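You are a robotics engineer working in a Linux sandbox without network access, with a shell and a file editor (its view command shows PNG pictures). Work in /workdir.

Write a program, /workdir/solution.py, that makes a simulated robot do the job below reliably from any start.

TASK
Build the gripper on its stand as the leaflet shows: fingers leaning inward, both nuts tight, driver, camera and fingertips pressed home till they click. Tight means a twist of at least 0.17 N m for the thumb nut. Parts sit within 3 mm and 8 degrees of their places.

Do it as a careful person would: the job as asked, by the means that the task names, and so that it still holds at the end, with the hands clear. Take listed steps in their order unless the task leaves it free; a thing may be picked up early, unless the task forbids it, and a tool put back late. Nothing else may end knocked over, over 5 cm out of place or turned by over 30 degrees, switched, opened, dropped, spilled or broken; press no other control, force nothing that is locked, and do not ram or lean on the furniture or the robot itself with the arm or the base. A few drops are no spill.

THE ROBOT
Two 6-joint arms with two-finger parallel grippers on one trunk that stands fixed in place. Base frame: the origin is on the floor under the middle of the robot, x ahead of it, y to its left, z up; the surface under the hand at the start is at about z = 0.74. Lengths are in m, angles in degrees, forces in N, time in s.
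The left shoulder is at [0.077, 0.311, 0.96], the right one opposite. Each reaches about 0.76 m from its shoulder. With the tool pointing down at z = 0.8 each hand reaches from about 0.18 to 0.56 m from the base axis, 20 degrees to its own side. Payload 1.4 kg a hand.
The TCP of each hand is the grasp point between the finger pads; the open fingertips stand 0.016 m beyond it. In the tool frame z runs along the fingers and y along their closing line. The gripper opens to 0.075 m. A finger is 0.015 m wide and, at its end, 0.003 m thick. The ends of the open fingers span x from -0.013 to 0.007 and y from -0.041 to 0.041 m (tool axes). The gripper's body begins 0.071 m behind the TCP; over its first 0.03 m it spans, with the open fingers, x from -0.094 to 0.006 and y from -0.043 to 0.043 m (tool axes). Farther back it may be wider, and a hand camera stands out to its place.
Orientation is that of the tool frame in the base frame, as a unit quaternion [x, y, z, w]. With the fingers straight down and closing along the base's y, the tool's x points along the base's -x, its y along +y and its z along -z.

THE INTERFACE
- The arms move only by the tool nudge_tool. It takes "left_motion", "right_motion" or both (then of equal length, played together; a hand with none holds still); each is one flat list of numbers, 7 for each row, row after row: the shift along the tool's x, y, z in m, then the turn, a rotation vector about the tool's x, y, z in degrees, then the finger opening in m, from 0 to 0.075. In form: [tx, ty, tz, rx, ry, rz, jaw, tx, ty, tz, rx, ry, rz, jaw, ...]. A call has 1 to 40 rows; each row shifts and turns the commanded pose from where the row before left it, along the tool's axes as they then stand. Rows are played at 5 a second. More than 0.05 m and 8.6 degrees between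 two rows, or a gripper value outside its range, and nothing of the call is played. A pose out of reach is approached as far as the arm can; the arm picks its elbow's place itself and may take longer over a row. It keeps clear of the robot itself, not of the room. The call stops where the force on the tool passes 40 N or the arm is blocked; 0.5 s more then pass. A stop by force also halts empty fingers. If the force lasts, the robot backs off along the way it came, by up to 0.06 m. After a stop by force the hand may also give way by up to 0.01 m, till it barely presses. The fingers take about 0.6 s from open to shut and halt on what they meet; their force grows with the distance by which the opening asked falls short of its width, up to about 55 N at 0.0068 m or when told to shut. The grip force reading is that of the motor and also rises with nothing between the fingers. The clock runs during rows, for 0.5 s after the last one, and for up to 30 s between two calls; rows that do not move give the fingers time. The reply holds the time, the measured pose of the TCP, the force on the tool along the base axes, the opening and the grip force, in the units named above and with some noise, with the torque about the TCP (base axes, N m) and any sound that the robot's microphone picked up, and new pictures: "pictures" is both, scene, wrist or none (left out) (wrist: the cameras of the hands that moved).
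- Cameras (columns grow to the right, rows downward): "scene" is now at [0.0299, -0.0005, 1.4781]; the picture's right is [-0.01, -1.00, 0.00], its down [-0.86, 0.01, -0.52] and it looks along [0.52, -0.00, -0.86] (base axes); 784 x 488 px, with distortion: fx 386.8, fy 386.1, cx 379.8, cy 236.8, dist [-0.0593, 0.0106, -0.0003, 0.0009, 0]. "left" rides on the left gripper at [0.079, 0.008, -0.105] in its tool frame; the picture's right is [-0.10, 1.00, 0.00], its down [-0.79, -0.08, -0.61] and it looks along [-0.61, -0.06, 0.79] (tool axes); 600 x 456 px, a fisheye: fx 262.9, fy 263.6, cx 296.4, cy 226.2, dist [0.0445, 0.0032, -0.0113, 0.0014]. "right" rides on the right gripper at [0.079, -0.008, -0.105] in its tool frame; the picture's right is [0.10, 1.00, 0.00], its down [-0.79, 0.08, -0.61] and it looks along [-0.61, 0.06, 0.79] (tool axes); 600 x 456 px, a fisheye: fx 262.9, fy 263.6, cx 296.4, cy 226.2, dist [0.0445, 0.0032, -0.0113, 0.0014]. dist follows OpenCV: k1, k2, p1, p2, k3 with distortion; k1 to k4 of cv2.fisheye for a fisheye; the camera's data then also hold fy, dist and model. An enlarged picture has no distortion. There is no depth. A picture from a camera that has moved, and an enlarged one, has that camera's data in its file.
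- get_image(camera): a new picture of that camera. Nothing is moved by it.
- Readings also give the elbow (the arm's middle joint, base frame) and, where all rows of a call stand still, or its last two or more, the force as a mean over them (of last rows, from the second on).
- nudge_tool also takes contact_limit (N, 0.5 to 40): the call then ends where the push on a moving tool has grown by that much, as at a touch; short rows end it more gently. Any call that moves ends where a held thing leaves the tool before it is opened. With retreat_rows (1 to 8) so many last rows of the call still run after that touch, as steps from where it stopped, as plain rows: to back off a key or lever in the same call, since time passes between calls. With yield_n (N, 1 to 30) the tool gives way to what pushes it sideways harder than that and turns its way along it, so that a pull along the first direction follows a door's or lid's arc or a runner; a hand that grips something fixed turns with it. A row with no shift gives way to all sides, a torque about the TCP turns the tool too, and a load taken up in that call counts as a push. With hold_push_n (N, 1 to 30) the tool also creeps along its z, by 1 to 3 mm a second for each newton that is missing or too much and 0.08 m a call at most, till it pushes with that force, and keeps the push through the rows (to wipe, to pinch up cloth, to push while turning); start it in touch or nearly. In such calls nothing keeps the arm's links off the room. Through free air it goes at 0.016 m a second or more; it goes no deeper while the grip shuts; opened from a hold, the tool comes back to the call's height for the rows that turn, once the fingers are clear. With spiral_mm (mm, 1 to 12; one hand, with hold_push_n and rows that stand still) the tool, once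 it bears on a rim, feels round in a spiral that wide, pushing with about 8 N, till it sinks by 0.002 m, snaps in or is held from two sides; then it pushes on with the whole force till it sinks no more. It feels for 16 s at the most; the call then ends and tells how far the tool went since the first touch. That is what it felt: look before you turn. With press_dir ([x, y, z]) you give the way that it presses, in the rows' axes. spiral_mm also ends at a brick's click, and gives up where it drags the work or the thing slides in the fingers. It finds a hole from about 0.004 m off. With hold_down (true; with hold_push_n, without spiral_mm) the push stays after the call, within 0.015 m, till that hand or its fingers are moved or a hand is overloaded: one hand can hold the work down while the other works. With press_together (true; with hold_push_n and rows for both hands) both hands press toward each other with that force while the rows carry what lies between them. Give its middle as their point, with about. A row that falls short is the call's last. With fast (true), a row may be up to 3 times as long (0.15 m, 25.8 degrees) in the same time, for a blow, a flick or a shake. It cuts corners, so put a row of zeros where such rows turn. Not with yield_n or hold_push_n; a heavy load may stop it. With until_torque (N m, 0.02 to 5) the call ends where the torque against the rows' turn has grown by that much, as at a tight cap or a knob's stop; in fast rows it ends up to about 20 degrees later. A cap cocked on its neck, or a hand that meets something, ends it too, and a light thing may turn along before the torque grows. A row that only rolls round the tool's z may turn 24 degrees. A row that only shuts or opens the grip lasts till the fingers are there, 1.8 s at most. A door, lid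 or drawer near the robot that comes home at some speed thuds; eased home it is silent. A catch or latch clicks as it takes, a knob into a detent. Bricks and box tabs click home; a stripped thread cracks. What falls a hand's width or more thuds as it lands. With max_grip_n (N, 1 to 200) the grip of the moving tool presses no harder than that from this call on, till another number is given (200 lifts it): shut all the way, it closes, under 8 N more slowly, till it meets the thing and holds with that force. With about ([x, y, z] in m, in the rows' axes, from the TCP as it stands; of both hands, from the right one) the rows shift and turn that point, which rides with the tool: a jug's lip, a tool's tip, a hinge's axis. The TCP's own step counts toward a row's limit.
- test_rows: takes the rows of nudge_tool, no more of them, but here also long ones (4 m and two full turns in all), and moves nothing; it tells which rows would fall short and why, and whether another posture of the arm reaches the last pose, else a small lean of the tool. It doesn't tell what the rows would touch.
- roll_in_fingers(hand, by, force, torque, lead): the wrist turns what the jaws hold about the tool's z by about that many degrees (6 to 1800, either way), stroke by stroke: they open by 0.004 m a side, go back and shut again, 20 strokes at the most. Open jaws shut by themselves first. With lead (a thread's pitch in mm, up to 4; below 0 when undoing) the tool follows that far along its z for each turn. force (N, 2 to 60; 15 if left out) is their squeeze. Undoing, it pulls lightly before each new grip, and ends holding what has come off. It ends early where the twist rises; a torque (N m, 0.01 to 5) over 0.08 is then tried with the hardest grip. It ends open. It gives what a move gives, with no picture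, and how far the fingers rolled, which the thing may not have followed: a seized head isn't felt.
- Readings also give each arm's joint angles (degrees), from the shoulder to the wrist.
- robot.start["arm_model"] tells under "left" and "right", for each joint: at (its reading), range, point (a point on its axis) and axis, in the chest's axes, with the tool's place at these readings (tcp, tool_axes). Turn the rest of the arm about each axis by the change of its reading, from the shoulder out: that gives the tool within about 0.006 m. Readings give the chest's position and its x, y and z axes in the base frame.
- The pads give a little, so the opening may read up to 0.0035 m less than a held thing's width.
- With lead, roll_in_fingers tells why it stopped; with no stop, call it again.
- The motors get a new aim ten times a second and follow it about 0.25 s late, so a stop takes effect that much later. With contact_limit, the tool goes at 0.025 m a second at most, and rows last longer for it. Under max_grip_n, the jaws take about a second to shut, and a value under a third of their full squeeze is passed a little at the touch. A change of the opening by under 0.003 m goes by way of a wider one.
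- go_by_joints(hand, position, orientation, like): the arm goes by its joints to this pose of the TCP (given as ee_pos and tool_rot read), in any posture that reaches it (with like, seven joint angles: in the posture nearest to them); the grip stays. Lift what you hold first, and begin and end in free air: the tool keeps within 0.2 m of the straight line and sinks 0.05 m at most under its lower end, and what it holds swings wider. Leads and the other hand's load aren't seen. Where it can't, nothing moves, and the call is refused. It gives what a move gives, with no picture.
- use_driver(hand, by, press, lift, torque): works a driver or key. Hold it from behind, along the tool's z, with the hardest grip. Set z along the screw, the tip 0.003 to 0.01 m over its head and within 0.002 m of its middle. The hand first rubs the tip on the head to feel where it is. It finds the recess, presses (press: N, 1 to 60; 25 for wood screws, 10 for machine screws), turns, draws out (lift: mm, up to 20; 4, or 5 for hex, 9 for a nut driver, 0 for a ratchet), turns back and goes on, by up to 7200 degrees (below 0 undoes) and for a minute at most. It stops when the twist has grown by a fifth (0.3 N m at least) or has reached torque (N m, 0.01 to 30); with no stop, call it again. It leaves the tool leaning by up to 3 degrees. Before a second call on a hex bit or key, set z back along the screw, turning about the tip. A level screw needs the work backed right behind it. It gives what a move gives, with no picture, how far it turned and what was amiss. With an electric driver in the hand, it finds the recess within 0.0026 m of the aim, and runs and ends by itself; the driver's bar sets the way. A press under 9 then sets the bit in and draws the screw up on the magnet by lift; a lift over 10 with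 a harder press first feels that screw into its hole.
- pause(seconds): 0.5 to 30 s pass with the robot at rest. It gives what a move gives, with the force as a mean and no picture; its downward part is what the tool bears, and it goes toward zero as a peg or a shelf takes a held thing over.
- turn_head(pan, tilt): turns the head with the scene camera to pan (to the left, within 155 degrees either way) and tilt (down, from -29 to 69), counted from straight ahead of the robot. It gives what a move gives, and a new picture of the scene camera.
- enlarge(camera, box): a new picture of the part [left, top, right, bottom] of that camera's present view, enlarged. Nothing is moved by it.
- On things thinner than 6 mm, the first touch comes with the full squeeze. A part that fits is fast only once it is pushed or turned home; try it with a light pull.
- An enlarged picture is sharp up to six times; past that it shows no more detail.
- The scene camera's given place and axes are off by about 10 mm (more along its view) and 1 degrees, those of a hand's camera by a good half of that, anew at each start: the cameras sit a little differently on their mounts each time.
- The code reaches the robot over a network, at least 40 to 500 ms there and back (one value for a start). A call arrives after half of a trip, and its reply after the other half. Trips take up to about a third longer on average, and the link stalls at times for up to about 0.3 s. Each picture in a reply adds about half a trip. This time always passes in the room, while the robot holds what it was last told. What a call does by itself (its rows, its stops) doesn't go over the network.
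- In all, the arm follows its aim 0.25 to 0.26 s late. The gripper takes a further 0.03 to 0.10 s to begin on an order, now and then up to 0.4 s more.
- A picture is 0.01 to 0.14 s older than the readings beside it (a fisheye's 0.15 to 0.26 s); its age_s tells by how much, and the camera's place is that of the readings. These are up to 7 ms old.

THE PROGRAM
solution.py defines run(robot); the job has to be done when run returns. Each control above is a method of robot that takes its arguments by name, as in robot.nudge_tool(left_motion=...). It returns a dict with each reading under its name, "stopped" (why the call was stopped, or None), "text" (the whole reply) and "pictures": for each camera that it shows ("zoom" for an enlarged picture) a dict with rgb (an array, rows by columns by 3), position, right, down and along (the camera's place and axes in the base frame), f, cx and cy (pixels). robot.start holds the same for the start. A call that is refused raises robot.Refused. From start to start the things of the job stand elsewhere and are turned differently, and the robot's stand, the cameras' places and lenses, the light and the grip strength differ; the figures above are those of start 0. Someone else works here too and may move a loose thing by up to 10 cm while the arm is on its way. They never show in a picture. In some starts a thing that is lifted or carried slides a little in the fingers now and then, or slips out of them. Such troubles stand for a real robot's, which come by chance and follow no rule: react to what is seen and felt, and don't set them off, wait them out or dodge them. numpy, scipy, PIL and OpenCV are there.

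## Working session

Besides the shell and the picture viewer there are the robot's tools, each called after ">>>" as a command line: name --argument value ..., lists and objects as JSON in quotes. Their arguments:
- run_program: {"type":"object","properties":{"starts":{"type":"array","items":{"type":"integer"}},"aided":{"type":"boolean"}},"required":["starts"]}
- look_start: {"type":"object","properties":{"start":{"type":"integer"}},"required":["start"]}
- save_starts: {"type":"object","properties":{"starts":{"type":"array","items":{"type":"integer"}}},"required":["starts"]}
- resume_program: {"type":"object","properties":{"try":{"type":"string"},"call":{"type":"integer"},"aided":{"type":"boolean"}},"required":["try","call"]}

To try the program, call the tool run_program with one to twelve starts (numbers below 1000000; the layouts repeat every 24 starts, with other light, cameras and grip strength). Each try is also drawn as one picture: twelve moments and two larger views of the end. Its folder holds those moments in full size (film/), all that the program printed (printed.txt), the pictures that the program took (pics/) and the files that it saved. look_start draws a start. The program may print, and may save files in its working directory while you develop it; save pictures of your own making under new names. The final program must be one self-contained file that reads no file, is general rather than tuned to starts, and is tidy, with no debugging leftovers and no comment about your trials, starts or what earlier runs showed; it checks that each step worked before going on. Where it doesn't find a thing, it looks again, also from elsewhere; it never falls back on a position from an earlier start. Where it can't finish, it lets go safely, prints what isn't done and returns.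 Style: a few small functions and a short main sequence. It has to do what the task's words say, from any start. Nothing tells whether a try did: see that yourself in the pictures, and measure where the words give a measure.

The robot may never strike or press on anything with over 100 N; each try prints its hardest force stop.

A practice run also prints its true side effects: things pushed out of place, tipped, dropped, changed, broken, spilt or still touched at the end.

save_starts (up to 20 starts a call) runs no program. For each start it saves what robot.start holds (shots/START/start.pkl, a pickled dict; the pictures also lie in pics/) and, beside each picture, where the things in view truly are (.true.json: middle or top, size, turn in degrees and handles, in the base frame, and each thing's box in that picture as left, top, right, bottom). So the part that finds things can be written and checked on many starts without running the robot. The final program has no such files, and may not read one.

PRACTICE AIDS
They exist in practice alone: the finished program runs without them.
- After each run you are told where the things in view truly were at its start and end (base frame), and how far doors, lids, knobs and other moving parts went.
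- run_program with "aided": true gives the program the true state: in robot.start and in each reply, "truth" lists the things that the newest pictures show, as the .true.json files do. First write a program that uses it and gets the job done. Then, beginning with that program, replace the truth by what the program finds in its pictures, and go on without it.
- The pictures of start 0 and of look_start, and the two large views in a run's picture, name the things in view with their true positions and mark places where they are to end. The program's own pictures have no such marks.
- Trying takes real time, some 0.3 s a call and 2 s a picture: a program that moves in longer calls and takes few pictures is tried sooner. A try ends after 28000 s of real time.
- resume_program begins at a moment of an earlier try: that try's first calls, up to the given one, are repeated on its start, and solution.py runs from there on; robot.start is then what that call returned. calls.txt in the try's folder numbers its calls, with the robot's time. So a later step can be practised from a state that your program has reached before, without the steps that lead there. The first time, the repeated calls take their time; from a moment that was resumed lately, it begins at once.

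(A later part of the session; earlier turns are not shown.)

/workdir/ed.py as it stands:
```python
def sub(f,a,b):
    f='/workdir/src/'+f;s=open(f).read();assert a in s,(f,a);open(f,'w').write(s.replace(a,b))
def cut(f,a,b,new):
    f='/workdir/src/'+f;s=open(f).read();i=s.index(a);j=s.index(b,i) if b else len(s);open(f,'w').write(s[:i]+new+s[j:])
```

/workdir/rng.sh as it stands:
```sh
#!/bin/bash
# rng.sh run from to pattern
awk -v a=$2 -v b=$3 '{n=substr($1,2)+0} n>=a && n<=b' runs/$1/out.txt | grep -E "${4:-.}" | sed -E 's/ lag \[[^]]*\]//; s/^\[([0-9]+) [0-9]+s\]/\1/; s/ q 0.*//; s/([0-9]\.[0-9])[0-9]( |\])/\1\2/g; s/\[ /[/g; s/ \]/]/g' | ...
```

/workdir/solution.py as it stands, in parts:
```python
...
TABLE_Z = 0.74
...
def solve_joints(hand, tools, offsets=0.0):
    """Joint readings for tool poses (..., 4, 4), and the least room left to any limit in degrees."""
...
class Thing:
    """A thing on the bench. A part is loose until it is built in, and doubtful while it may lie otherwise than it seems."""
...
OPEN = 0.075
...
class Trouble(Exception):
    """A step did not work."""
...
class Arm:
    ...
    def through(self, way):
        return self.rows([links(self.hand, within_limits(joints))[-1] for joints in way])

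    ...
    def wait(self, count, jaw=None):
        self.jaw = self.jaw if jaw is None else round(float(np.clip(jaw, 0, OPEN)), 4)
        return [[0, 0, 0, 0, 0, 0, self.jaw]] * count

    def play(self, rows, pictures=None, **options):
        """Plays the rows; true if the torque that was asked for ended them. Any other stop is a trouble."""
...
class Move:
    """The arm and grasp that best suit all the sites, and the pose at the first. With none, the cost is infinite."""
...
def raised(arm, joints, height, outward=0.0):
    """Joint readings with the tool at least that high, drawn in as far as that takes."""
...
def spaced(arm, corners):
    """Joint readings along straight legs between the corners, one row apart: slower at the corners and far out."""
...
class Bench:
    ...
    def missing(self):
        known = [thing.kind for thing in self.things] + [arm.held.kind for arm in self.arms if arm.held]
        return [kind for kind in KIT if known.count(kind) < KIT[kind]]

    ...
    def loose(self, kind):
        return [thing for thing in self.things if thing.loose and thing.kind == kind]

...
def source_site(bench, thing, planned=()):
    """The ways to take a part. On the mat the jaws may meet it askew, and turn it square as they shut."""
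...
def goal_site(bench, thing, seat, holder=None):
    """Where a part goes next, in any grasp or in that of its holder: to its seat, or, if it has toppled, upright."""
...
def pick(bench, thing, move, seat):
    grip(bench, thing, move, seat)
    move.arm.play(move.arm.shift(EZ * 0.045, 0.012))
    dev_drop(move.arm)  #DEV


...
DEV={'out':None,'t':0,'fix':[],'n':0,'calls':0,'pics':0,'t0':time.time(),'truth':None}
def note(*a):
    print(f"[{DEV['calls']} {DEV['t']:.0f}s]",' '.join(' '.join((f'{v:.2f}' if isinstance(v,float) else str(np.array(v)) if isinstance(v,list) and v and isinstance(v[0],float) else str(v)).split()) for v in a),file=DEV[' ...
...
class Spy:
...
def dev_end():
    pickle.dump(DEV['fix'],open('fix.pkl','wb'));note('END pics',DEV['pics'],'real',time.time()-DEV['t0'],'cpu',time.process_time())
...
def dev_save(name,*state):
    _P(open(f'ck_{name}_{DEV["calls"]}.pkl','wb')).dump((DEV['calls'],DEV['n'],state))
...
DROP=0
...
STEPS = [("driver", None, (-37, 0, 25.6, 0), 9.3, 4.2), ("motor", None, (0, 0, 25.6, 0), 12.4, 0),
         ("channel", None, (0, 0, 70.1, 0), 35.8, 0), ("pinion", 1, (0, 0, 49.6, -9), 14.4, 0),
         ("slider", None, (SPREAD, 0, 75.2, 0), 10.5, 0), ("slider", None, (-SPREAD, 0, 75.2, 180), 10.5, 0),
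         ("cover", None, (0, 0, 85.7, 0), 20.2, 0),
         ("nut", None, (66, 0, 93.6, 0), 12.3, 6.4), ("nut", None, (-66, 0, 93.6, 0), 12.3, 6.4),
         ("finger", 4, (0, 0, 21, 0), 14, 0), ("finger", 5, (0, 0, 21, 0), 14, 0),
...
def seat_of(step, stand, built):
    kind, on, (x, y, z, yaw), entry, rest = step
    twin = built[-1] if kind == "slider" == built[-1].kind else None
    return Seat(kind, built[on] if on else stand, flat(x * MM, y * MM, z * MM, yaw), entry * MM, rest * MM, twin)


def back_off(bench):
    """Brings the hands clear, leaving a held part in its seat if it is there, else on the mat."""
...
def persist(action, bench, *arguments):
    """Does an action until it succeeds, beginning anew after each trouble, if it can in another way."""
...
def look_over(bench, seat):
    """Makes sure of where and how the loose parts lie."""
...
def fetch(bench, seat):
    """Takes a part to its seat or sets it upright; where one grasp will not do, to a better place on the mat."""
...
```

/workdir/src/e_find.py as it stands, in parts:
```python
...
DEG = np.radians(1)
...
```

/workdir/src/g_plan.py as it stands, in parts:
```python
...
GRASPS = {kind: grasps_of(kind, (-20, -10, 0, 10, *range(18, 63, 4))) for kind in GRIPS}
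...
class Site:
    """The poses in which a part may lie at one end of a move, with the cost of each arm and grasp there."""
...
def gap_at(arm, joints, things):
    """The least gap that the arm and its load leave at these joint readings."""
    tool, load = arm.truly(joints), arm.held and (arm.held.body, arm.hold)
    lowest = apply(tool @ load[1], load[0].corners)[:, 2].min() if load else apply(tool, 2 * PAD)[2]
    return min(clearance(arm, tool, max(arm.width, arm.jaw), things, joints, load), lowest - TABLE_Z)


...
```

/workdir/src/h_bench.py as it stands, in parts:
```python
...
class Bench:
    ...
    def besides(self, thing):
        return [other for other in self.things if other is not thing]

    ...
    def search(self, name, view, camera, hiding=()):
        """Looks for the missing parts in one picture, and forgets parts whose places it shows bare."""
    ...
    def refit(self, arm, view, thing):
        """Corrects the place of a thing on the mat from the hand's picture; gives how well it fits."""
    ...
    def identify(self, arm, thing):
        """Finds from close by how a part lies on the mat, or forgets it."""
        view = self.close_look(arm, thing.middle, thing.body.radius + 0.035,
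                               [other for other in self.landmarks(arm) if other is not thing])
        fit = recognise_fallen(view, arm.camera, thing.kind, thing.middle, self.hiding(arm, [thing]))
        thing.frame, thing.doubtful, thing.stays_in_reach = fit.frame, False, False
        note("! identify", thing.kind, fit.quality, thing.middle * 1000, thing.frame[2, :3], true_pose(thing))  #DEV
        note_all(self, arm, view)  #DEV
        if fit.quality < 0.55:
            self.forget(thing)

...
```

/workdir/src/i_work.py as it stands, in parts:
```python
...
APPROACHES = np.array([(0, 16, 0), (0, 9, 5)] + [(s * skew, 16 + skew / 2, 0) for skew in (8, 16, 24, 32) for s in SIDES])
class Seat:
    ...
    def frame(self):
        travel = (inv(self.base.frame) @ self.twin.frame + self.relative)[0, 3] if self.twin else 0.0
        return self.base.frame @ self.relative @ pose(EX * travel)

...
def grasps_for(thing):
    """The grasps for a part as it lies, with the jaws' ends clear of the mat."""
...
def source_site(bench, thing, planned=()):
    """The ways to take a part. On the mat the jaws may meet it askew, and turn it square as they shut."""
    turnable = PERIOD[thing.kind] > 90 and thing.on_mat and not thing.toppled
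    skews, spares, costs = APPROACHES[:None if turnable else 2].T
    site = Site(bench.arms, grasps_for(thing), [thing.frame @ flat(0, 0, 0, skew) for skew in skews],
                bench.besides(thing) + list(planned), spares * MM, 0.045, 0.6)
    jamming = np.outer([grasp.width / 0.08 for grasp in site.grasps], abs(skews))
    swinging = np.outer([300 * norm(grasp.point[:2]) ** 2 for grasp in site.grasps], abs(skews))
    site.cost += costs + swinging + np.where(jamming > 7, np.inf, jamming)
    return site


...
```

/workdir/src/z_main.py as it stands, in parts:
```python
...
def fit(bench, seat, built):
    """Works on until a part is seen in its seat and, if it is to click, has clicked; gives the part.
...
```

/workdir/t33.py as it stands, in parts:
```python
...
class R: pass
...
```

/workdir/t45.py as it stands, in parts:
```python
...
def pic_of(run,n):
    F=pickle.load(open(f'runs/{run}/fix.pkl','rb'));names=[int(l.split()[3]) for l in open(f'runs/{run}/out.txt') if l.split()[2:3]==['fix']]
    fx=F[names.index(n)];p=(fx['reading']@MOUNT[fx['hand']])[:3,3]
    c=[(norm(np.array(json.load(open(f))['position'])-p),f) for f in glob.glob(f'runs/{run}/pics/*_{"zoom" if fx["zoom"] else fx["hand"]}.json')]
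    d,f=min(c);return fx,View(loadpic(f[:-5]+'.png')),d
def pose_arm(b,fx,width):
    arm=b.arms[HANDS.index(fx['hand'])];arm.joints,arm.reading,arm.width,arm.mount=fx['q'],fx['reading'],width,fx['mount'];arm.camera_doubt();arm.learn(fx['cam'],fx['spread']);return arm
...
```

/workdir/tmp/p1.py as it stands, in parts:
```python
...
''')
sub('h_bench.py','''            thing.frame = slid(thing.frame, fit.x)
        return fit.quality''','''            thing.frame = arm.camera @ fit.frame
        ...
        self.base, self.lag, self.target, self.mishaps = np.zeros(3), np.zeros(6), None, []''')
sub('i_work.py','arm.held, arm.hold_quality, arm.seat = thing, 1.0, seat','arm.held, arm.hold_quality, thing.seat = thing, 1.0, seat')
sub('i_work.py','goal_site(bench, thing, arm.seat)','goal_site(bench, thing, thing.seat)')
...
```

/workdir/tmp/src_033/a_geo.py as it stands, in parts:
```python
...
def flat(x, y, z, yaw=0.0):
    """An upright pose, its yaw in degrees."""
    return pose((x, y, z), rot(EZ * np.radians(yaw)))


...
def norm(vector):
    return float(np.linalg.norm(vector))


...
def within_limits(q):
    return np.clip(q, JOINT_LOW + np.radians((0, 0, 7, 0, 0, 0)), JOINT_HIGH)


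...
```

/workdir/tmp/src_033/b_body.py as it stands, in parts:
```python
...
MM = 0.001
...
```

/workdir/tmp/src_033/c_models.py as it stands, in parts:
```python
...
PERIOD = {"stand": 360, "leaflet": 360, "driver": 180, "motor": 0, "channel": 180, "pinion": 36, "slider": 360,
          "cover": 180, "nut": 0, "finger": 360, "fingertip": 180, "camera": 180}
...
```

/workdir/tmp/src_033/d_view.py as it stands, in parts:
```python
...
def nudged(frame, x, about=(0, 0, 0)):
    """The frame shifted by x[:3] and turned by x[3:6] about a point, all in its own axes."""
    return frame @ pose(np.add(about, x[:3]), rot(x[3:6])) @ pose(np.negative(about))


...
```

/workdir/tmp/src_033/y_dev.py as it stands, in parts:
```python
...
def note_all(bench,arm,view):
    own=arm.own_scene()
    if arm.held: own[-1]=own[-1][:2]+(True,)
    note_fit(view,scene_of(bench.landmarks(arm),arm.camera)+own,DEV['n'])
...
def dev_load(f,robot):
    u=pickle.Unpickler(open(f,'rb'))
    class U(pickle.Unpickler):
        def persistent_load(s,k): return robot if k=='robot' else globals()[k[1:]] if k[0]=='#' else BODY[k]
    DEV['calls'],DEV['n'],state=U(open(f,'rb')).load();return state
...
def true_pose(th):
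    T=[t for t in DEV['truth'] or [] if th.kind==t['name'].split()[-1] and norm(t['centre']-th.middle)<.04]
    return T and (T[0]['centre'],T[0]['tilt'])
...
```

>>> resume_program --try "033_start102" --call 319 --aided true

```text
start 102: the program ran to its end; ended at 1624 s after 190 calls; force stops 0; side effects: none; picture: runs/034_start102/film.png
truly, at the start (base frame, m): gear motor middle [0.294, 0.178, 0.772], turned -70.0 degrees; guide channel middle [0.378, 0.324, 0.748], turned -69.0 degrees; pinion middle [0.651, -0.131, 0.751], turned 48.0 degrees; slotted cover middle [0.446, -0.461, 0.744], turned 91.0 degrees; toothed slider middle [0.504, 0.197, 0.757], turned -173.0 degrees; gripper finger middle [0.55, -0.176, 0.774], turned -14.0 degrees; toothed slider middle [0.631, 0.161, 0.757], turned -136.0 degrees; gripper finger middle [0.531, -0.276, 0.774], turned 92.0 degrees; motor driver middle [0.545, 0.327, 0.756], turned -155.0 degrees; thumb nut middle [0.401, 0.077, 0.747], turned 65.0 degrees; rubber fingertip middle [0.57, -0.098, 0.753], turned -125.0 degrees; thumb nut middle [0.451, -0.204, 0.747], turned 20.0 degrees; rubber fingertip middle [0.583, -0.329, 0.753], turned 61.0 degrees; palm camera middle [0.628, -0.062, 0.754], turned -99.0 degrees
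truly, at the end (base frame, m): gear motor middle [0.485, -0.05, 0.798], turned -117.0 degrees; guide channel middle [0.485, -0.05, 0.818], turned -90.0 degrees; pinion middle [0.485, -0.05, 0.826], turned 17.0 degrees; slotted cover middle [0.485, -0.05, 0.83], turned -90.0 degrees; toothed slider middle [0.485, -0.066, 0.833], turned -91.0 degrees; gripper finger middle [0.55, -0.176, 0.774], turned -14.0 degrees; toothed slider middle [0.485, -0.033, 0.833], turned 90.0 degrees; gripper finger middle [0.531, -0.276, 0.774], turned 92.0 degrees; motor driver middle [0.485, -0.013, 0.783], turned 90.0 degrees; thumb nut middle [0.485, 0.016, 0.841], turned 122.0 degrees; rubber fingertip middle [0.357, -0.087, 0.753], turned -94.0 degrees; thumb nut middle [0.485, -0.116, 0.841], turned -111.0 degrees; rubber fingertip middle [0.583, -0.329, 0.753], turned 61.0 degrees; palm camera middle [0.628, -0.062, 0.754], turned -99.0 degrees
```

```bash
cd /workdir && N=70 W=150 ./rng.sh 034_start102 300 500 "=====|TROUBLE|>>|hold|down|identify|moved|SEAT"
```

```text
312 ! identify nut 0.6 [338.7 0.5 747.] [0. 0. -1.] ([0.325, 0.001, 0.747], 180)
315 ===== nut True left 132 [0. 0. 4.7] 23.7 9.7 skew 0.00
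319 hold [-0.8 0.1 0.4 0.3 0.2 -0.4] -1.50
320 ! down nut [500. 247.] 100
327 ! identify nut 0.6 [501.2 239.7 751.7] [-0.8 0.4 0.] ([0.489, 0.239, 0.752], 90)
330 ===== nut True left 54 [0. 0. 10.5] 23.7 6.2 skew 0.00
334 hold [1.4 -0.0 0.2 -0.1 -0.2 -0.1] -1.70
335 ! down nut [460. 119.] 10
342 ! identify nut 0.7 [460.3 125.2 747.] [0. 0. 1.] ([0.446, 0.124, 0.747], 0)
345 ===== nut True left 22 [0. 0. 10.5] 23.7 1.3 skew 0.00
348 hold [-0.1 0.0 0.4 -0.3 -0.1 0.0] -1.00
369 SEAT [-0.1 -0.0 6.2] [-0.0 0.2 -0.0] b 40 F [-2. 1.4 -1.8]
479 >> nudge_tool ['stopped in row 7 (left hand): the torque grew by the amount asked; the commanded pose is now the measured one']
492 >> nudge_tool ['stopped in row 15 (left hand): the torque grew by the amount asked; the commanded pose is now the measured one']
```

```bash
cd /workdir && python - <<'EOF'
import re,glob,numpy as np
tot=0
for f in sorted(glob.glob('runs/0[123]*/out.txt')):
    L=open(f).read().split('\n');tot+=any('===== camera' in l for l in L)
    try: raw={int(l.split()[0]):l for l in open(f.replace('out','raw'))}
    except: continue
    for i,l in enumerate(L):
        if 'held thing left' in l and '>>' in l:
            j=max(k for k in range(i) if '=====' in L[k]);
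            if any('DROP' in x for x in L[j:i]): continue
            n=int(l.split()[0][1:]);h='left' if 'left hand' in l else 'right'
            P=lambda k:np.array(eval(re.search(h+r'_ee_pos: (\[.*?\])',raw[k])[1]))
            g=max(k for k in raw if k<n and 'max_grip_n' in raw[k])
            T=lambda k:float(re.search(r'time: ([\d.]+)',raw[k])[1])
            print(f[5:17],L[j].split()[3],'calls after grip',n-g,'row',re.search(r'row (\d+)',l)[1],'moved',((P(n)-P(g))*1000).round(),'dt',round(T(n)-T(g)),'put' if any('put ' in x for x in L[j:i]) else '')
print(tot)
EOF
```

```text
011_start2/o pinion calls after grip 13 row 12 moved [  93. -344.  103.] dt 32 
023_start10/ nut calls after grip 24 row 5 moved [ 373.  516. -132.] dt 70 put
024_start28/ fingertip calls after grip 23 row 10 moved [-472.  313.  136.] dt 56 put
025_start42/ camera calls after grip 2 row 13 moved [  37. -126.  202.] dt 6 
025_start59/ nut calls after grip 1 row 5 moved [7. 2. 4.] dt 2 put
028_start16/ channel calls after grip 1 row 4 moved [ 3. -1. 43.] dt 2 
029_start22/ motor calls after grip 2 row 10 moved [ 68.  39. 101.] dt 6 
029_start25/ cover calls after grip 1 row 4 moved [ 3. -1. 42.] dt 3 
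029_start34/ channel calls after grip 2 row 1 moved [-0. -2. 37.] dt 3 
031_start96/ cover calls after grip 2 row 1 moved [-1. -2. 43.] dt 5 
033_start100 nut calls after grip 2 row 9 moved [-11.   2. 137.] dt 24 
033_start102 fingertip calls after grip 2 row 33 moved [-200.   14.   30.] dt 11 
033_start102 nut calls after grip 2 row 8 moved [  1.  -2. 140.] dt 28 
033_start108 channel calls after grip 2 row 1 moved [-1. -2. 43.] dt 4 
65
```

```bash
cd /workdir && cat > exp/e12.py <<'EOF'

def run(robot):
    robot=Spy(robot);bench=Bench(robot);persist(Bench.get_bearings,bench)
    rng=np.random.default_rng(int(1e4*sum(robot.start['left_ee_pos']+robot.start['left_ft_force'])+1e6))
    planned=[];seats={}
    for step in STEPS:
        seats[step[0]]=s=seat_of(step,bench.stand,planned);planned.append(Thing(s.kind,s.frame))
    def drop(bench,seat):
        up=[t for t in bench.loose(seat.kind) if not t.toppled and t.on_mat]
        if not up: return False
        thing,move=min(((t,Move(source_site(bench,t))) for t in up),key=lambda o:o[1].cost)
        if np.isinf(move.cost): return False
        m=Move(source_site(bench,thing),goal_site(bench,thing,seat))
        if m.cost<12: move=m
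        try: pick(bench,thing,move,seat)
        except Trouble:
            back_off(bench);return True
        arm=move.arm;q=solve_joints(arm.hand,arm.command)[0]
        arm.play(arm.through(spaced(arm,[q,raised(arm,q,TABLE_Z+rng.uniform(.08,.17))])[1:]))
        q=solve_joints(arm.hand,arm.command)[0];d=np.radians([rng.uniform(-5,5),-2,-2,rng.uniform(-14,5),rng.uniform(-12,12),0])
        note('! DROP',seat.kind);arm.held=None;arm.wait(0,OPEN)
        arm.play(arm.through([q+d*k for k in (.4,.8,1.2,1.6)])+arm.wait(2));return True
    def right(bench,seat):
        look_over(bench,seat)
        if seat.kind in bench.missing(): raise Trouble('missing')
        for _ in range(8):
            bad=[t for t in Bench.loose(bench,seat.kind) if t.toppled or not t.on_mat]
            if not bad:
                if seat.kind in bench.missing(): raise Trouble('lost')
                return
            bench.loose=lambda kind:bad
            try: fetch(bench,seat)
            finally: del bench.loose
        raise Trouble('stays toppled')
    for kind in rng.permutation(['driver','motor','pinion','slider','nut','finger','fingertip','camera',rng.choice(['channel','cover']),rng.choice(['slider','finger']),rng.choice(['nut','fingertip'])]):
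        seat=seats[str(kind)];c=DEV['calls']
        try:
            dev_save(kind,bench,[])
            if persist(drop,bench,seat):
                back_off(bench);c=DEV['calls'];persist(right,bench,seat);note('RES',kind,'ok',DEV['calls']-c)
        except Trouble as t:
            note('RES',kind,'FAIL',DEV['calls']-c,t)
            if bench.missing(): break
    persist(back_off,bench);dev_end()
EOF
cat > mky.sh <<'EOF'
#!/bin/bash
cd /workdir; cat src/[a-z]_*.py exp/$1.py | grep -v 'print("trouble:", reason)' > solution.py; python -c "import ast;ast.parse(open('solution.py').read())"
EOF
chmod +x mky.sh; ./mky.sh e12
```

```text
(no output)
```

>>> run_program --starts '[112,113,114,115,116,117]' --aided true

```text
start 112: the program ran to its end; ended at 675 s after 195 calls; force stops 0; side effects: none; picture: runs/035_start112/film.png
truly, at the start (base frame, m): gear motor middle [0.541, 0.453, 0.772], turned 91.0 degrees; guide channel middle [0.336, 0.371, 0.748], turned -86.0 degrees; pinion middle [0.501, -0.126, 0.751], turned 89.0 degrees; slotted cover middle [0.408, -0.463, 0.744], turned -48.0 degrees; toothed slider middle [0.287, 0.001, 0.757], turned 1.0 degrees; gripper finger middle [0.526, -0.23, 0.774], turned 157.0 degrees; toothed slider middle [0.334, 0.121, 0.757], turned 22.0 degrees; gripper finger middle [0.691, -0.311, 0.774], turned -34.0 degrees; motor driver middle [0.577, 0.042, 0.756], turned -39.0 degrees; thumb nut middle [0.307, -0.149, 0.747], turned 110.0 degrees; rubber fingertip middle [0.613, 0.151, 0.753], turned 177.0 degrees; thumb nut middle [0.556, -0.306, 0.747], turned 10.0 degrees; rubber fingertip middle [0.351, -0.156, 0.753], turned -91.0 degrees; palm camera middle [0.361, -0.013, 0.754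], turned 29.0 degrees
truly, at the end (base frame, m): gear motor middle [0.426, 0.164, 0.772], turned 97.0 degrees; guide channel middle [0.336, 0.368, 0.748], turned -86.0 degrees; pinion middle [0.503, -0.126, 0.751], turned 88.0 degrees; slotted cover middle [0.408, -0.463, 0.744], turned -48.0 degrees; toothed slider middle [0.289, 0.001, 0.757], turned 1.0 degrees; gripper finger middle [0.469, -0.362, 0.774], turned -114.0 degrees; toothed slider middle [0.334, 0.12, 0.757], turned 22.0 degrees; gripper finger middle [0.691, -0.311, 0.774], turned -34.0 degrees; motor driver middle [0.579, 0.043, 0.756], turned -38.0 degrees; thumb nut middle [0.308, -0.152, 0.747], turned 110.0 degrees; rubber fingertip middle [0.613, 0.151, 0.753], turned 177.0 degrees; thumb nut middle [0.556, -0.306, 0.747], turned 10.0 degrees; rubber fingertip middle [0.33, -0.061, 0.753], turned -131.0 degrees; palm camera middle [0.361, -0.013, 0.754], turned 29.0 degrees

start 113: the program ran to its end; ended at 604 s after 187 calls; force stops 0; side effects: none; picture: runs/035_start113/film.png
truly, at the start (base frame, m): gear motor middle [0.47, 0.411, 0.772], turned -67.0 degrees; guide channel middle [0.39, 0.522, 0.748], turned -101.0 degrees; pinion middle [0.66, 0.383, 0.751], turned 99.0 degrees; slotted cover middle [0.336, -0.292, 0.744], turned -178.0 degrees; toothed slider middle [0.392, 0.347, 0.757], turned -147.0 degrees; gripper finger middle [0.351, -0.14, 0.774], turned 127.0 degrees; toothed slider middle [0.305, 0.363, 0.757], turned 133.0 degrees; gripper finger middle [0.374, 0.014, 0.774], turned -47.0 degrees; motor driver middle [0.364, 0.085, 0.756], turned 76.0 degrees; thumb nut middle [0.269, -0.024, 0.747], turned 32.0 degrees; rubber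 fingertip middle [0.512, -0.073, 0.753], turned -156.0 degrees; thumb nut middle [0.493, -0.253, 0.747], turned -93.0 degrees; rubber fingertip middle [0.608, 0.09, 0.753], turned -60.0 degrees; palm camera middle [0.592, 0.189, 0.754], turned -92.0 degrees
truly, at the end (base frame, m): gear motor middle [0.302, 0.17, 0.772], turned -32.0 degrees; guide channel middle [0.39, 0.522, 0.748], turned -101.0 degrees; pinion middle [0.654, 0.381, 0.751], turned 99.0 degrees; slotted cover middle [0.334, -0.297, 0.744], turned 177.0 degrees; toothed slider middle [0.391, 0.349, 0.757], turned -147.0 degrees; gripper finger middle [0.349, -0.141, 0.774], turned 128.0 degrees; toothed slider middle [0.305, 0.363, 0.757], turned 133.0 degrees; gripper finger middle [0.374, 0.014, 0.774], turned -47.0 degrees; motor driver middle [0.364, 0.087, 0.756], turned 76.0 degrees; thumb nut middle [0.268, -0.021, 0.747], turned 32.0 degrees; rubber fingertip middle [0.489, -0.121, 0.753], turned -147.0 degrees; thumb nut middle [0.492, -0.253, 0.747], turned -93.0 degrees; rubber fingertip middle [0.608, 0.09, 0.753], turned -60.0 degrees; palm camera middle [0.564, 0.195, 0.754], turned -82.0 degrees

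start 114: the program ran to its end; ended at 716 s after 206 calls; force stops 0; side effects: none; picture: runs/035_start114/film.png
truly, at the start (base frame, m): gear motor middle [0.329, 0.197, 0.772], turned 44.0 degrees; guide channel middle [0.537, 0.082, 0.748], turned 175.0 degrees; pinion middle [0.618, -0.184, 0.751], turned -103.0 degrees; slotted cover middle [0.409, -0.305, 0.744], turned -74.0 degrees; toothed slider middle [0.356, 0.121, 0.757], turned 7.0 degrees; gripper finger middle [0.497, -0.315, 0.774], turned -177.0 degrees; toothed slider middle [0.358, -0.067, 0.757], turned -79.0 degrees; gripper finger middle [0.412, -0.146, 0.774], turned -89.0 degrees; motor driver middle [0.422, 0.043, 0.756], turned -24.0 degrees; thumb nut middle [0.544, -0.263, 0.747], turned 161.0 degrees; rubber fingertip middle [0.475, -0.51, 0.753], turned 57.0 degrees; thumb nut middle [0.309, -0.263, 0.747], turned -93.0 degrees; rubber fingertip middle [0.473, -0.416, 0.753], turned 167.0 degrees; palm camera middle [0.452, 0.21, 0.754], turned -34.0 degrees
truly, at the end (base frame, m): gear motor middle [0.552, 0.237, 0.772], turned 153.0 degrees; guide channel middle [0.537, 0.082, 0.748], turned 175.0 degrees; pinion middle [0.617, -0.214, 0.751], turned -104.0 degrees; slotted cover middle [0.41, -0.306, 0.744], turned -74.0 degrees; toothed slider middle [0.356, 0.122, 0.757], turned 7.0 degrees; gripper finger middle [0.493, -0.315, 0.774], turned -177.0 degrees; toothed slider middle [0.357, -0.066, 0.757], turned -81.0 degrees; gripper finger middle [0.348, 0.247, 0.774], turned -88.0 degrees; motor driver middle [0.43, 0.281, 0.756], turned -79.0 degrees; thumb nut middle [0.545, -0.264, 0.747], turned 161.0 degrees; rubber fingertip middle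 [0.475, -0.51, 0.753], turned 57.0 degrees; thumb nut middle [0.309, -0.263, 0.747], turned -93.0 degrees; rubber fingertip middle [0.474, -0.416, 0.753], turned 166.0 degrees; palm camera middle [0.452, 0.21, 0.754], turned -35.0 degrees

start 115: the program ran to its end; ended at 606 s after 220 calls; force stops 0; side effects: none; picture: runs/035_start115/film.png
truly, at the start (base frame, m): gear motor middle [0.468, -0.275, 0.772], turned -162.0 degrees; guide channel middle [0.441, 0.099, 0.748], turned -90.0 degrees; pinion middle [0.554, 0.174, 0.751], turned -115.0 degrees; slotted cover middle [0.337, -0.17, 0.744], turned 123.0 degrees; toothed slider middle [0.337, 0.004, 0.757], turned 154.0 degrees; gripper finger middle [0.625, -0.264, 0.774], turned -25.0 degrees; toothed slider middle [0.336, 0.119, 0.757], turned -169.0 degrees; gripper finger middle [0.512, -0.413, 0.774], turned -26.0 degrees; motor driver middle [0.586, -0.206, 0.756], turned 69.0 degrees; thumb nut middle [0.525, -0.281, 0.747], turned 126.0 degrees; rubber fingertip middle [0.577, 0.049, 0.753], turned 54.0 degrees; thumb nut middle [0.446, -0.444, 0.747], turned 82.0 degrees; rubber fingertip middle [0.413, -0.294, 0.753], turned -156.0 degrees; palm camera middle [0.46, 0.283, 0.754], turned -111.0 degrees
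truly, at the end (base frame, m): gear motor middle [0.465, -0.521, 0.772], turned -94.0 degrees; guide channel middle [0.441, 0.099, 0.748], turned -90.0 degrees; pinion middle [0.695, 0.198, 0.75], turned -64.0 degrees; slotted cover middle [0.337, -0.17, 0.744], turned 123.0 degrees; toothed slider middle [0.337, 0.004, 0.757], turned 154.0 degrees; gripper finger middle [0.625, -0.264, 0.774], turned -25.0 degrees; toothed slider middle [0.336, 0.119, 0.757], turned -169.0 degrees; gripper finger middle [0.512, -0.413, 0.774], turned -26.0 degrees; motor driver middle [0.586, -0.206, 0.756], turned 69.0 degrees; thumb nut middle [0.525, -0.281, 0.747], turned 126.0 degrees; rubber fingertip middle [0.577, 0.049, 0.753], turned 54.0 degrees; thumb nut middle [0.446, -0.444, 0.747], turned 82.0 degrees; rubber fingertip middle [0.391, -0.307, 0.747], turned 39.0 degrees; palm camera middle [0.46, 0.283, 0.754], turned -111.0 degrees

start 116: the program ran to its end; ended at 532 s after 172 calls; force stops 0; side effects: none; picture: runs/035_start116/film.png
truly, at the start (base frame, m): gear motor middle [0.343, 0.206, 0.772], turned 106.0 degrees; guide channel middle [0.413, 0.32, 0.748], turned -173.0 degrees; pinion middle [0.584, 0.126, 0.751], turned -78.0 degrees; slotted cover middle [0.322, -0.142, 0.744], turned -115.0 degrees; toothed slider middle [0.653, 0.288, 0.757], turned -91.0 degrees; gripper finger middle [0.653, -0.072, 0.774], turned -156.0 degrees; toothed slider middle [0.53, 0.235, 0.757], turned 36.0 degrees; gripper finger middle [0.531, -0.325, 0.774], turned -163.0 degrees; motor driver middle [0.296, 0.062, 0.756], turned -10.0 degrees; thumb nut middle [0.554, 0.012, 0.747], turned -81.0 degrees; rubber fingertip middle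 [0.597, -0.052, 0.753], turned 28.0 degrees; thumb nut middle [0.582, -0.097, 0.747], turned 61.0 degrees; rubber fingertip middle [0.438, -0.18, 0.753], turned 75.0 degrees; palm camera middle [0.479, 0.432, 0.754], turned -13.0 degrees
truly, at the end (base frame, m): gear motor middle [0.343, 0.206, 0.772], turned 105.0 degrees; guide channel middle [0.413, 0.32, 0.748], turned -173.0 degrees; pinion middle [0.587, 0.127, 0.751], turned -75.0 degrees; slotted cover middle [0.322, -0.142, 0.744], turned -115.0 degrees; toothed slider middle [0.653, 0.288, 0.757], turned -91.0 degrees; gripper finger middle [0.653, -0.072, 0.774], turned -156.0 degrees; toothed slider middle [0.531, 0.235, 0.757], turned 36.0 degrees; gripper finger middle [0.295, -0.444, 0.774], turned 36.0 degrees; motor driver middle [0.296, 0.061, 0.756], turned -10.0 degrees; thumb nut middle [0.554, 0.012, 0.747], turned -81.0 degrees; rubber fingertip middle [0.597, -0.052, 0.753], turned 28.0 degrees; thumb nut middle [0.581, -0.095, 0.747], turned 60.0 degrees; rubber fingertip middle [0.438, -0.177, 0.753], turned 75.0 degrees; palm camera middle [0.413, 0.417, 0.754], turned -13.0 degrees

start 117: the program ran to its end; ended at 665 s after 192 calls; force stops 0; side effects: none; picture: runs/035_start117/film.png
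truly, at the start (base frame, m): gear motor middle [0.35, 0.393, 0.772], turned -89.0 degrees; guide channel middle [0.347, 0.498, 0.748], turned -147.0 degrees; pinion middle [0.344, 0.124, 0.751], turned 131.0 degrees; slotted cover middle [0.342, -0.226, 0.744], turned -61.0 degrees; toothed slider middle [0.521, 0.252, 0.757], turned 105.0 degrees; gripper finger middle [0.633, -0.105, 0.774], turned -103.0 degrees; toothed slider middle [0.416, 0.215, 0.757], turned -41.0 degrees; gripper finger middle [0.529, -0.316, 0.774], turned -36.0 degrees; motor driver middle [0.59, 0.33, 0.756], turned -41.0 degrees; thumb nut middle [0.574, 0.066, 0.747], turned 60.0 degrees; rubber fingertip middle [0.299, -0.066, 0.753], turned -155.0 degrees; thumb nut middle [0.573, -0.014, 0.747], turned 95.0 degrees; rubber fingertip middle [0.288, 0.062, 0.753], turned -126.0 degrees; palm camera middle [0.315, 0.269, 0.754], turned 15.0 degrees
truly, at the end (base frame, m): gear motor middle [0.35, 0.395, 0.772], turned -89.0 degrees; guide channel middle [0.347, 0.498, 0.748], turned -147.0 degrees; pinion middle [0.343, 0.125, 0.751], turned 130.0 degrees; slotted cover middle [0.344, -0.226, 0.744], turned -62.0 degrees; toothed slider middle [0.521, 0.252, 0.757], turned 105.0 degrees; gripper finger middle [0.633, -0.105, 0.774], turned -103.0 degrees; toothed slider middle [0.414, 0.216, 0.757], turned -41.0 degrees; gripper finger middle [0.307, -0.314, 0.774], turned 108.0 degrees; motor driver middle [0.586, 0.331, 0.756], turned -41.0 degrees; thumb nut middle [0.576, 0.068, 0.747], turned 60.0 degrees; rubber fingertip middle [0.299, -0.066, 0.753], turned -154.0 degrees; thumb nut middle [0.573, -0.014, 0.747], turned 95.0 degrees; rubber fingertip middle [0.288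, 0.062, 0.753], turned -126.0 degrees; palm camera middle [0.315, 0.268, 0.754], turned 15.0 degrees
```

```bash
cd /workdir; cat > dr.sh <<'EOF'
#!/bin/bash
for d in runs/$1_*; do echo -n "${d#runs/}: "; awk '/! DROP/{printf "%s:", substr($5,1,7)} /! identify/{s=$0; sub(/.*\], /,"",s); sub(/\)/,"",s); printf "%s,", substr(s,1,4)} /TROUBLE/{n=substr($1,2); $1=$2=$3=""; printf "<%s%s>",n, substr($0,3,42)} / RES /{printf "%s%s ", $5,$6}' $d/out.txt; echo; done
EOF
chmod +x dr.sh; ./dr.sh 035
```

```text
035_start112: pinion:0,ok5 channel:0,<49 missing>0,ok10 camera:0,ok4 finger:82,82,0,ok24 0,ok4 slider:0,ok4 nut:0,ok4 slider:0,ok4 driver:0,ok4 motor:90,0,ok14 fingert:0,ok4 
035_start113: fingert:[36 ,<36 missing>0,ok11 nut:0,ok4 slider:0,ok4 nut:0,ok4 slider:0,ok4 camera:0,ok5 finger:0,ok4 cover:0,ok4 driver:0,ok4 motor:90,0,ok15 pinion:0,ok4 
035_start114: slider:0,ok4 motor:90,0,ok14 0,ok4 camera:0,ok4 finger:0,ok4 fingert:0,ok4 finger:112,0,ok17 pinion:0,ok4 driver:90,90,0,ok26 nut:0,ok4 cover:0,ok4 
035_start115: motor:90,90,0,ok21 pinion:112,<80 missing>112,<100 missing>112,<120 missing>112,<139 missing>112,<159 missing>112,<179 missing>112,<199 missing>112,<218 missing>FAIL156 
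035_start116: fingert:0,ok4 0,ok6 motor:0,ok4 slider:0,ok4 cover:0,ok4 finger:82,0,ok16 finger:0,ok4 pinion:0,ok4 driver:0,ok4 nut:0,ok4 fingert:0,ok4 
035_start117: nut:0,ok4 cover:0,ok4 fingert:0,ok4 slider:0,ok4 slider:0,ok4 motor:0,ok4 nut:0,ok4 pinion:0,ok4 finger:112,112,0,ok28 driver:0,ok4 camera:0,ok4 
```

```bash
cd /workdir && N=30 W=150 ./rng.sh 035_start115 56 100 "=====|TROUBLE|>>|identify|moved|search|gone|DROP"; N=12 W=150 ./rng.sh 035_start112 42 55 "TROUBLE|>>|identify|moved|search|gone|DROP"; N=14 W=150 ./rng.sh 035_start113 28 42 "TROUBLE|>>|identify|moved|search|gone|DROP"; N=5 ./rng.sh 035_start115 77 80 fix;  N=5 ./rng.sh 035_start112 47 49 fix
```

```text
59 ! DROP pinion
60 ! moved pinion 143 to [695. 198.] tilt 112
60 >> nudge_tool ['heard: thud']
64 search scene pinion [703.0 193.0 747.7] 0.5 109.87
66 search scene pinion [703.0 193.0 747.7] 0.5 180.00
68 search scene pinion [702.9 193.4 747.7] 0.4 180.00
70 search scene pinion [705.3 195.0 747.7] 0.4 180.00
76 search right pinion [699.8 195.3 747.7] 0.7 109.87
80 ! identify pinion 0.4 [697.2 191.2 749.4] [-0.7 0.5 -0.3] ([0.695, 0.198, 0.7], 112)
80 TROUBLE missing
85 search scene pinion [703.0 193.0 747.7] 0.5 109.87
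87 search scene pinion [703.0 193.0 747.7] 0.5 109.87
89 search scene pinion [702.9 193.4 747.7] 0.5 109.87
91 search scene pinion [705.4 195.0 747.7] 0.5 109.87
97 search right pinion [699.8 195.3 747.7] 0.6 109.87
100 ! identify pinion 0.3 [697.6 192.0 749.4] [-0.7 0.5 -0.3] ([0.695, 0.198, 0.7], 112)
100 TROUBLE missing
42 ! DROP channel
47 search scene channel [327.7 372.2 745.4] 0.9 0.00
49 ! identify channel 0.4 [325.0 368.4 747.8] [0. 0. 1.] ([0.336, 0.368, 0.748], 0)
49 TROUBLE missing
53 search scene channel [327.7 372.2 745.4] 0.9 0.00
55 ! identify channel 0.8 [323.4 368.3 747.8] [0. 0. 1.] ([0.336, 0.368, 0.748], 0)
29 ! DROP fingertip
30 ! moved fingertip 15 to [501. -63.] tilt 0
30 >> nudge_tool ['heard: thud']
33 search scene fingertip [501.5 -66.6 749.0] 0.8 0.00
35 ! moved fingertip 53 to [489. -121.] tilt 0
36 ! identify fingertip 0.0 [492.6 -60. 752.9] [0. 0. -1.] []
36 TROUBLE missing
40 search scene fingertip [489.2 -123.4 749.0] 0.8 0.00
42 ! identify fingertip 0.9 [486.4 -122.5 752.9] [0. 0. 1.] ([0.489, -0.121, 0.753], 0)
79 fix 32 left fisheye 0.4 [-5.1 -6.5 -1.9] [-0.0 -0.0 -0.1]
80 fix 33 left zoom 0.0 [0. 0. 0.] [0. 0. 0.]
48 fix 15 left fisheye 0.6 [0.4 1.1 2.4] [0.4 0.1 -0.1]
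49 fix 16 left zoom 0.8 [0.2 -1.2 -0.1] [0.0 -0.0 -0.0]
```

```bash
cd /workdir && cat > mo.py <<'EOF'
import cv2,numpy as np,sys
ims=[];d=None
for a in sys.argv[1:]:
    if not a.isdigit(): d='runs/'+a;continue
    i=cv2.imread(f'{d}/f{a}.jpg');i=cv2.resize(i,(int(i.shape[1]*420/i.shape[0]),420),interpolation=cv2.INTER_AREA);w=i.shape[1]
    i=i[:,max(0,(w-420)//2):][:,:420];ims.append(np.pad(i,((0,0),(0,420-i.shape[1]),(0,0))))
k=3 if len(ims)!=4 else 2
while len(ims)%k and len(ims)>k: ims.append(ims[0]*0)
cv2.imwrite('tmp/m1.png',np.vstack([np.hstack(ims[i:i+k]) for i in range(0,len(ims),k)]))
EOF
python mo.py 035_start115 32 33 035_start112 16
```

```text
(no output)
```

View /workdir/tmp/m1.png

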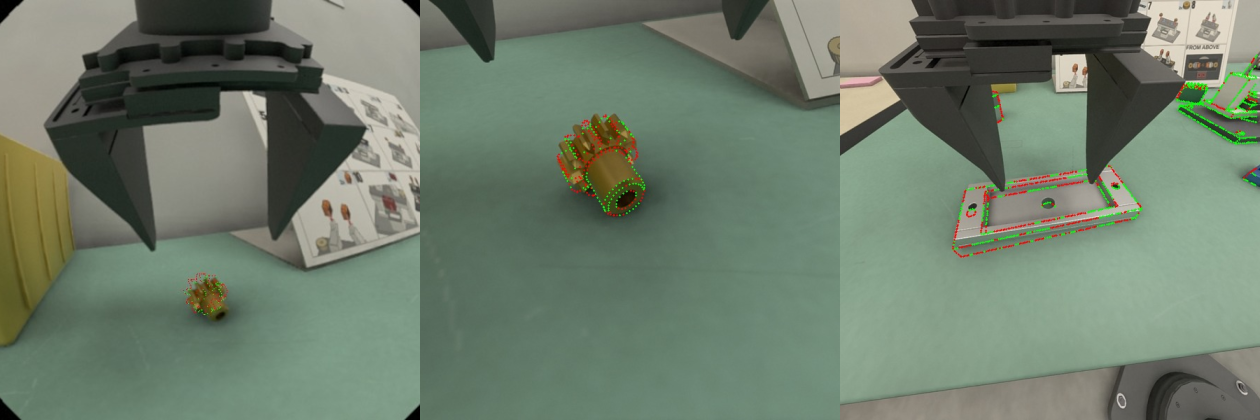

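```bash
cd /workdir && python - <<'EOF'
exec(open('ed.py').read())
sub('h_bench.py','''        note("! identify", thing.kind, fit.quality, thing.middle * 1000, thing.frame[2, :3], true_pose(thing))  #DEV
        note_all(self, arm, view)  #DEV
        if fit.quality < 0.55:
''','''        quality = fit.quality if fit.quality > 0.7 else max(fit.quality, self.refit(arm, view, thing))
        note("! identify", thing.kind, quality, thing.middle * 1000, thing.frame[2, :3], true_pose(thing))  #DEV
        note_all(self, arm, view)  #DEV
        if quality < 0.53:
''')
sub('i_work.py','''    turnable = PERIOD[thing.kind] > 90 and thing.on_mat and not thing.toppled
    skews, spares, costs = APPROACHES[:None if turnable else 2].T
    site = Site(bench.arms, grasps_for(thing), [thing.frame @ flat(0, 0, 0, skew) for skew in skews],
                bench.besides(thing) + list(planned), spares * MM, 0.045, 0.6)
    jamming = np.outer([grasp.width / 0.08 for grasp in site.grasps], abs(skews))
    swinging = np.outer([300 * norm(grasp.point[:2]) ** 2 for grasp in site.grasps], abs(skews))
''','''    turnable = thing.toppled or thing.on_mat and PERIOD[thing.kind] > 90
    skews, spares, costs = APPROACHES[:None if turnable else 2].T
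    up, pivot = thing.frame[2, :3], GRASPS[thing.kind][0].point
    frames = [nudged(thing.frame, (0, 0, 0, *(up * skew * DEG)), pivot) for skew in skews]
    site = Site(bench.arms, grasps_for(thing), frames, bench.besides(thing) + list(planned), spares * MM, 0.045, 0.6)
    jamming = np.outer([grasp.width / 0.08 for grasp in site.grasps], abs(skews))
    swinging = np.outer([300 * norm(np.cross(up, grasp.point - pivot)) ** 2 for grasp in site.grasps], abs(skews))
''')
EOF
cat > t46.py <<'EOF'
exec(open('t45.py').read().split("if __name__=='__main__':\n  run")[0])
for run,kind,spot,ns in (('035_start115','pinion',(.697,.191),None),('035_start112','channel',(.325,.368),(16,))):
  b,built=dev_load(glob.glob(f'runs/{run}/ck_{kind}_*')[0],R());th=b.loose(kind)[0]
  L=open(f'runs/{run}/out.txt').read().split('\n');ns=ns or [int(L[i-1].split()[3]) for i,l in enumerate(L) if '! identify '+kind in l]
  for n in ns:
    fx,v,d=pic_of(run,n);arm=pose_arm(b,fx,.067);th.frame=flat(*spot,TABLE_Z)
    if th not in b.things: b.things.append(th)
    b.close_look=lambda *a:v;b.identify(arm,th)
    if kind=='pinion': print('cost',Move(source_site(b,th)).cost)
EOF
python t46.py | cut -c1-120
```

```text
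[51 0s] refit pinion [0.13 0.05 0. ] -0.00 -0.26 0.33 -32.10
[51 0s] ! identify pinion 0.33 [704.86 194.78 749.48] [-0.76 0.55 -0.34] []
cost 2.4523107863616347
[51 0s] refit pinion [ 0.08 -0.25 0. ] -17.15 -1.37 0.71 81.05
[51 0s] ! identify pinion 0.71 [697.68 191.81 749.48] [-0.89 0.3 -0.34] []
cost 1.3835598599315944
[51 0s] refit pinion [ 1.76 -1.74 0. ] 17.49 0.27 0.58 40.30
[51 0s] ! identify pinion 0.58 [695.07 193.13 749.48] [-0.58 0.74 -0.34] []
cost 1.326369112441488
[51 0s] refit pinion [3.33 0.22 0. ] 20.07 -1.23 0.69 76.10
[51 0s] ! identify pinion 0.69 [696.11 191.59 749.48] [-0.54 0.77 -0.34] []
cost 1.3517729186401823
[51 0s] refit pinion [ 1.27 -0.51 0. ] 17.06 -3.51 0.63 54.45
[51 0s] ! identify pinion 0.63 [700.16 192.65 749.48] [-0.57 0.75 -0.34] []
cost 1.4410997904265155
[51 0s] refit pinion [ 1.45 -0.4 0. ] 18.40 -3.69 0.70 78.50
[51 0s] ! identify pinion 0.70 [701.96 190.16 749.48] [-0.55 0.76 -0.34] []
cost 1.5062140752564257
[51 0s] refit pinion [ 3.22 -8.37 0. ] -19.16 -2.13 0.50 12.50
[51 0s] ! identify pinion 0.50 [695.89 196.8 749.48] [-0.76 0.55 -0.34] []
cost 1.568792667130561
[51 0s] refit pinion [-0.79 -0.34 0. ] 17.75 -4.29 0.67 71.55
[51 0s] ! identify pinion 0.67 [694.59 185.84 749.48] [-0.56 0.76 -0.34] []
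cost 1.3368640250740103
[34 0s] ! identify channel 0.88 [327.47 368.53 747.8 ] [0. 0. 1.] []
```

```bash
cd /workdir && python - <<'EOF'
s=open('exp/e12.py').read()
s=s.replace('''        note('! DROP',seat.kind);arm.held=None;arm.wait(0,OPEN)
''','''        q2=within_limits(q+np.radians([0,0,0,-rng.uniform(15,35),rng.uniform(-30,30),0]))
        if gap_at(arm,q2,bench.things)>.02 and gap_at(arm,q2+1.6*d,bench.things)>.02: arm.play(arm.through(spaced(arm,[q,q2])[1:]));q=q2
        if gap_at(arm,q+1.6*d,bench.things)<.02: d=d*0
        note('! DROP',seat.kind);arm.held=None;arm.wait(0,OPEN)
''')
open('exp/e13.py','w').write(s)
EOF
./mky.sh e13
```

```text
(no output)
```

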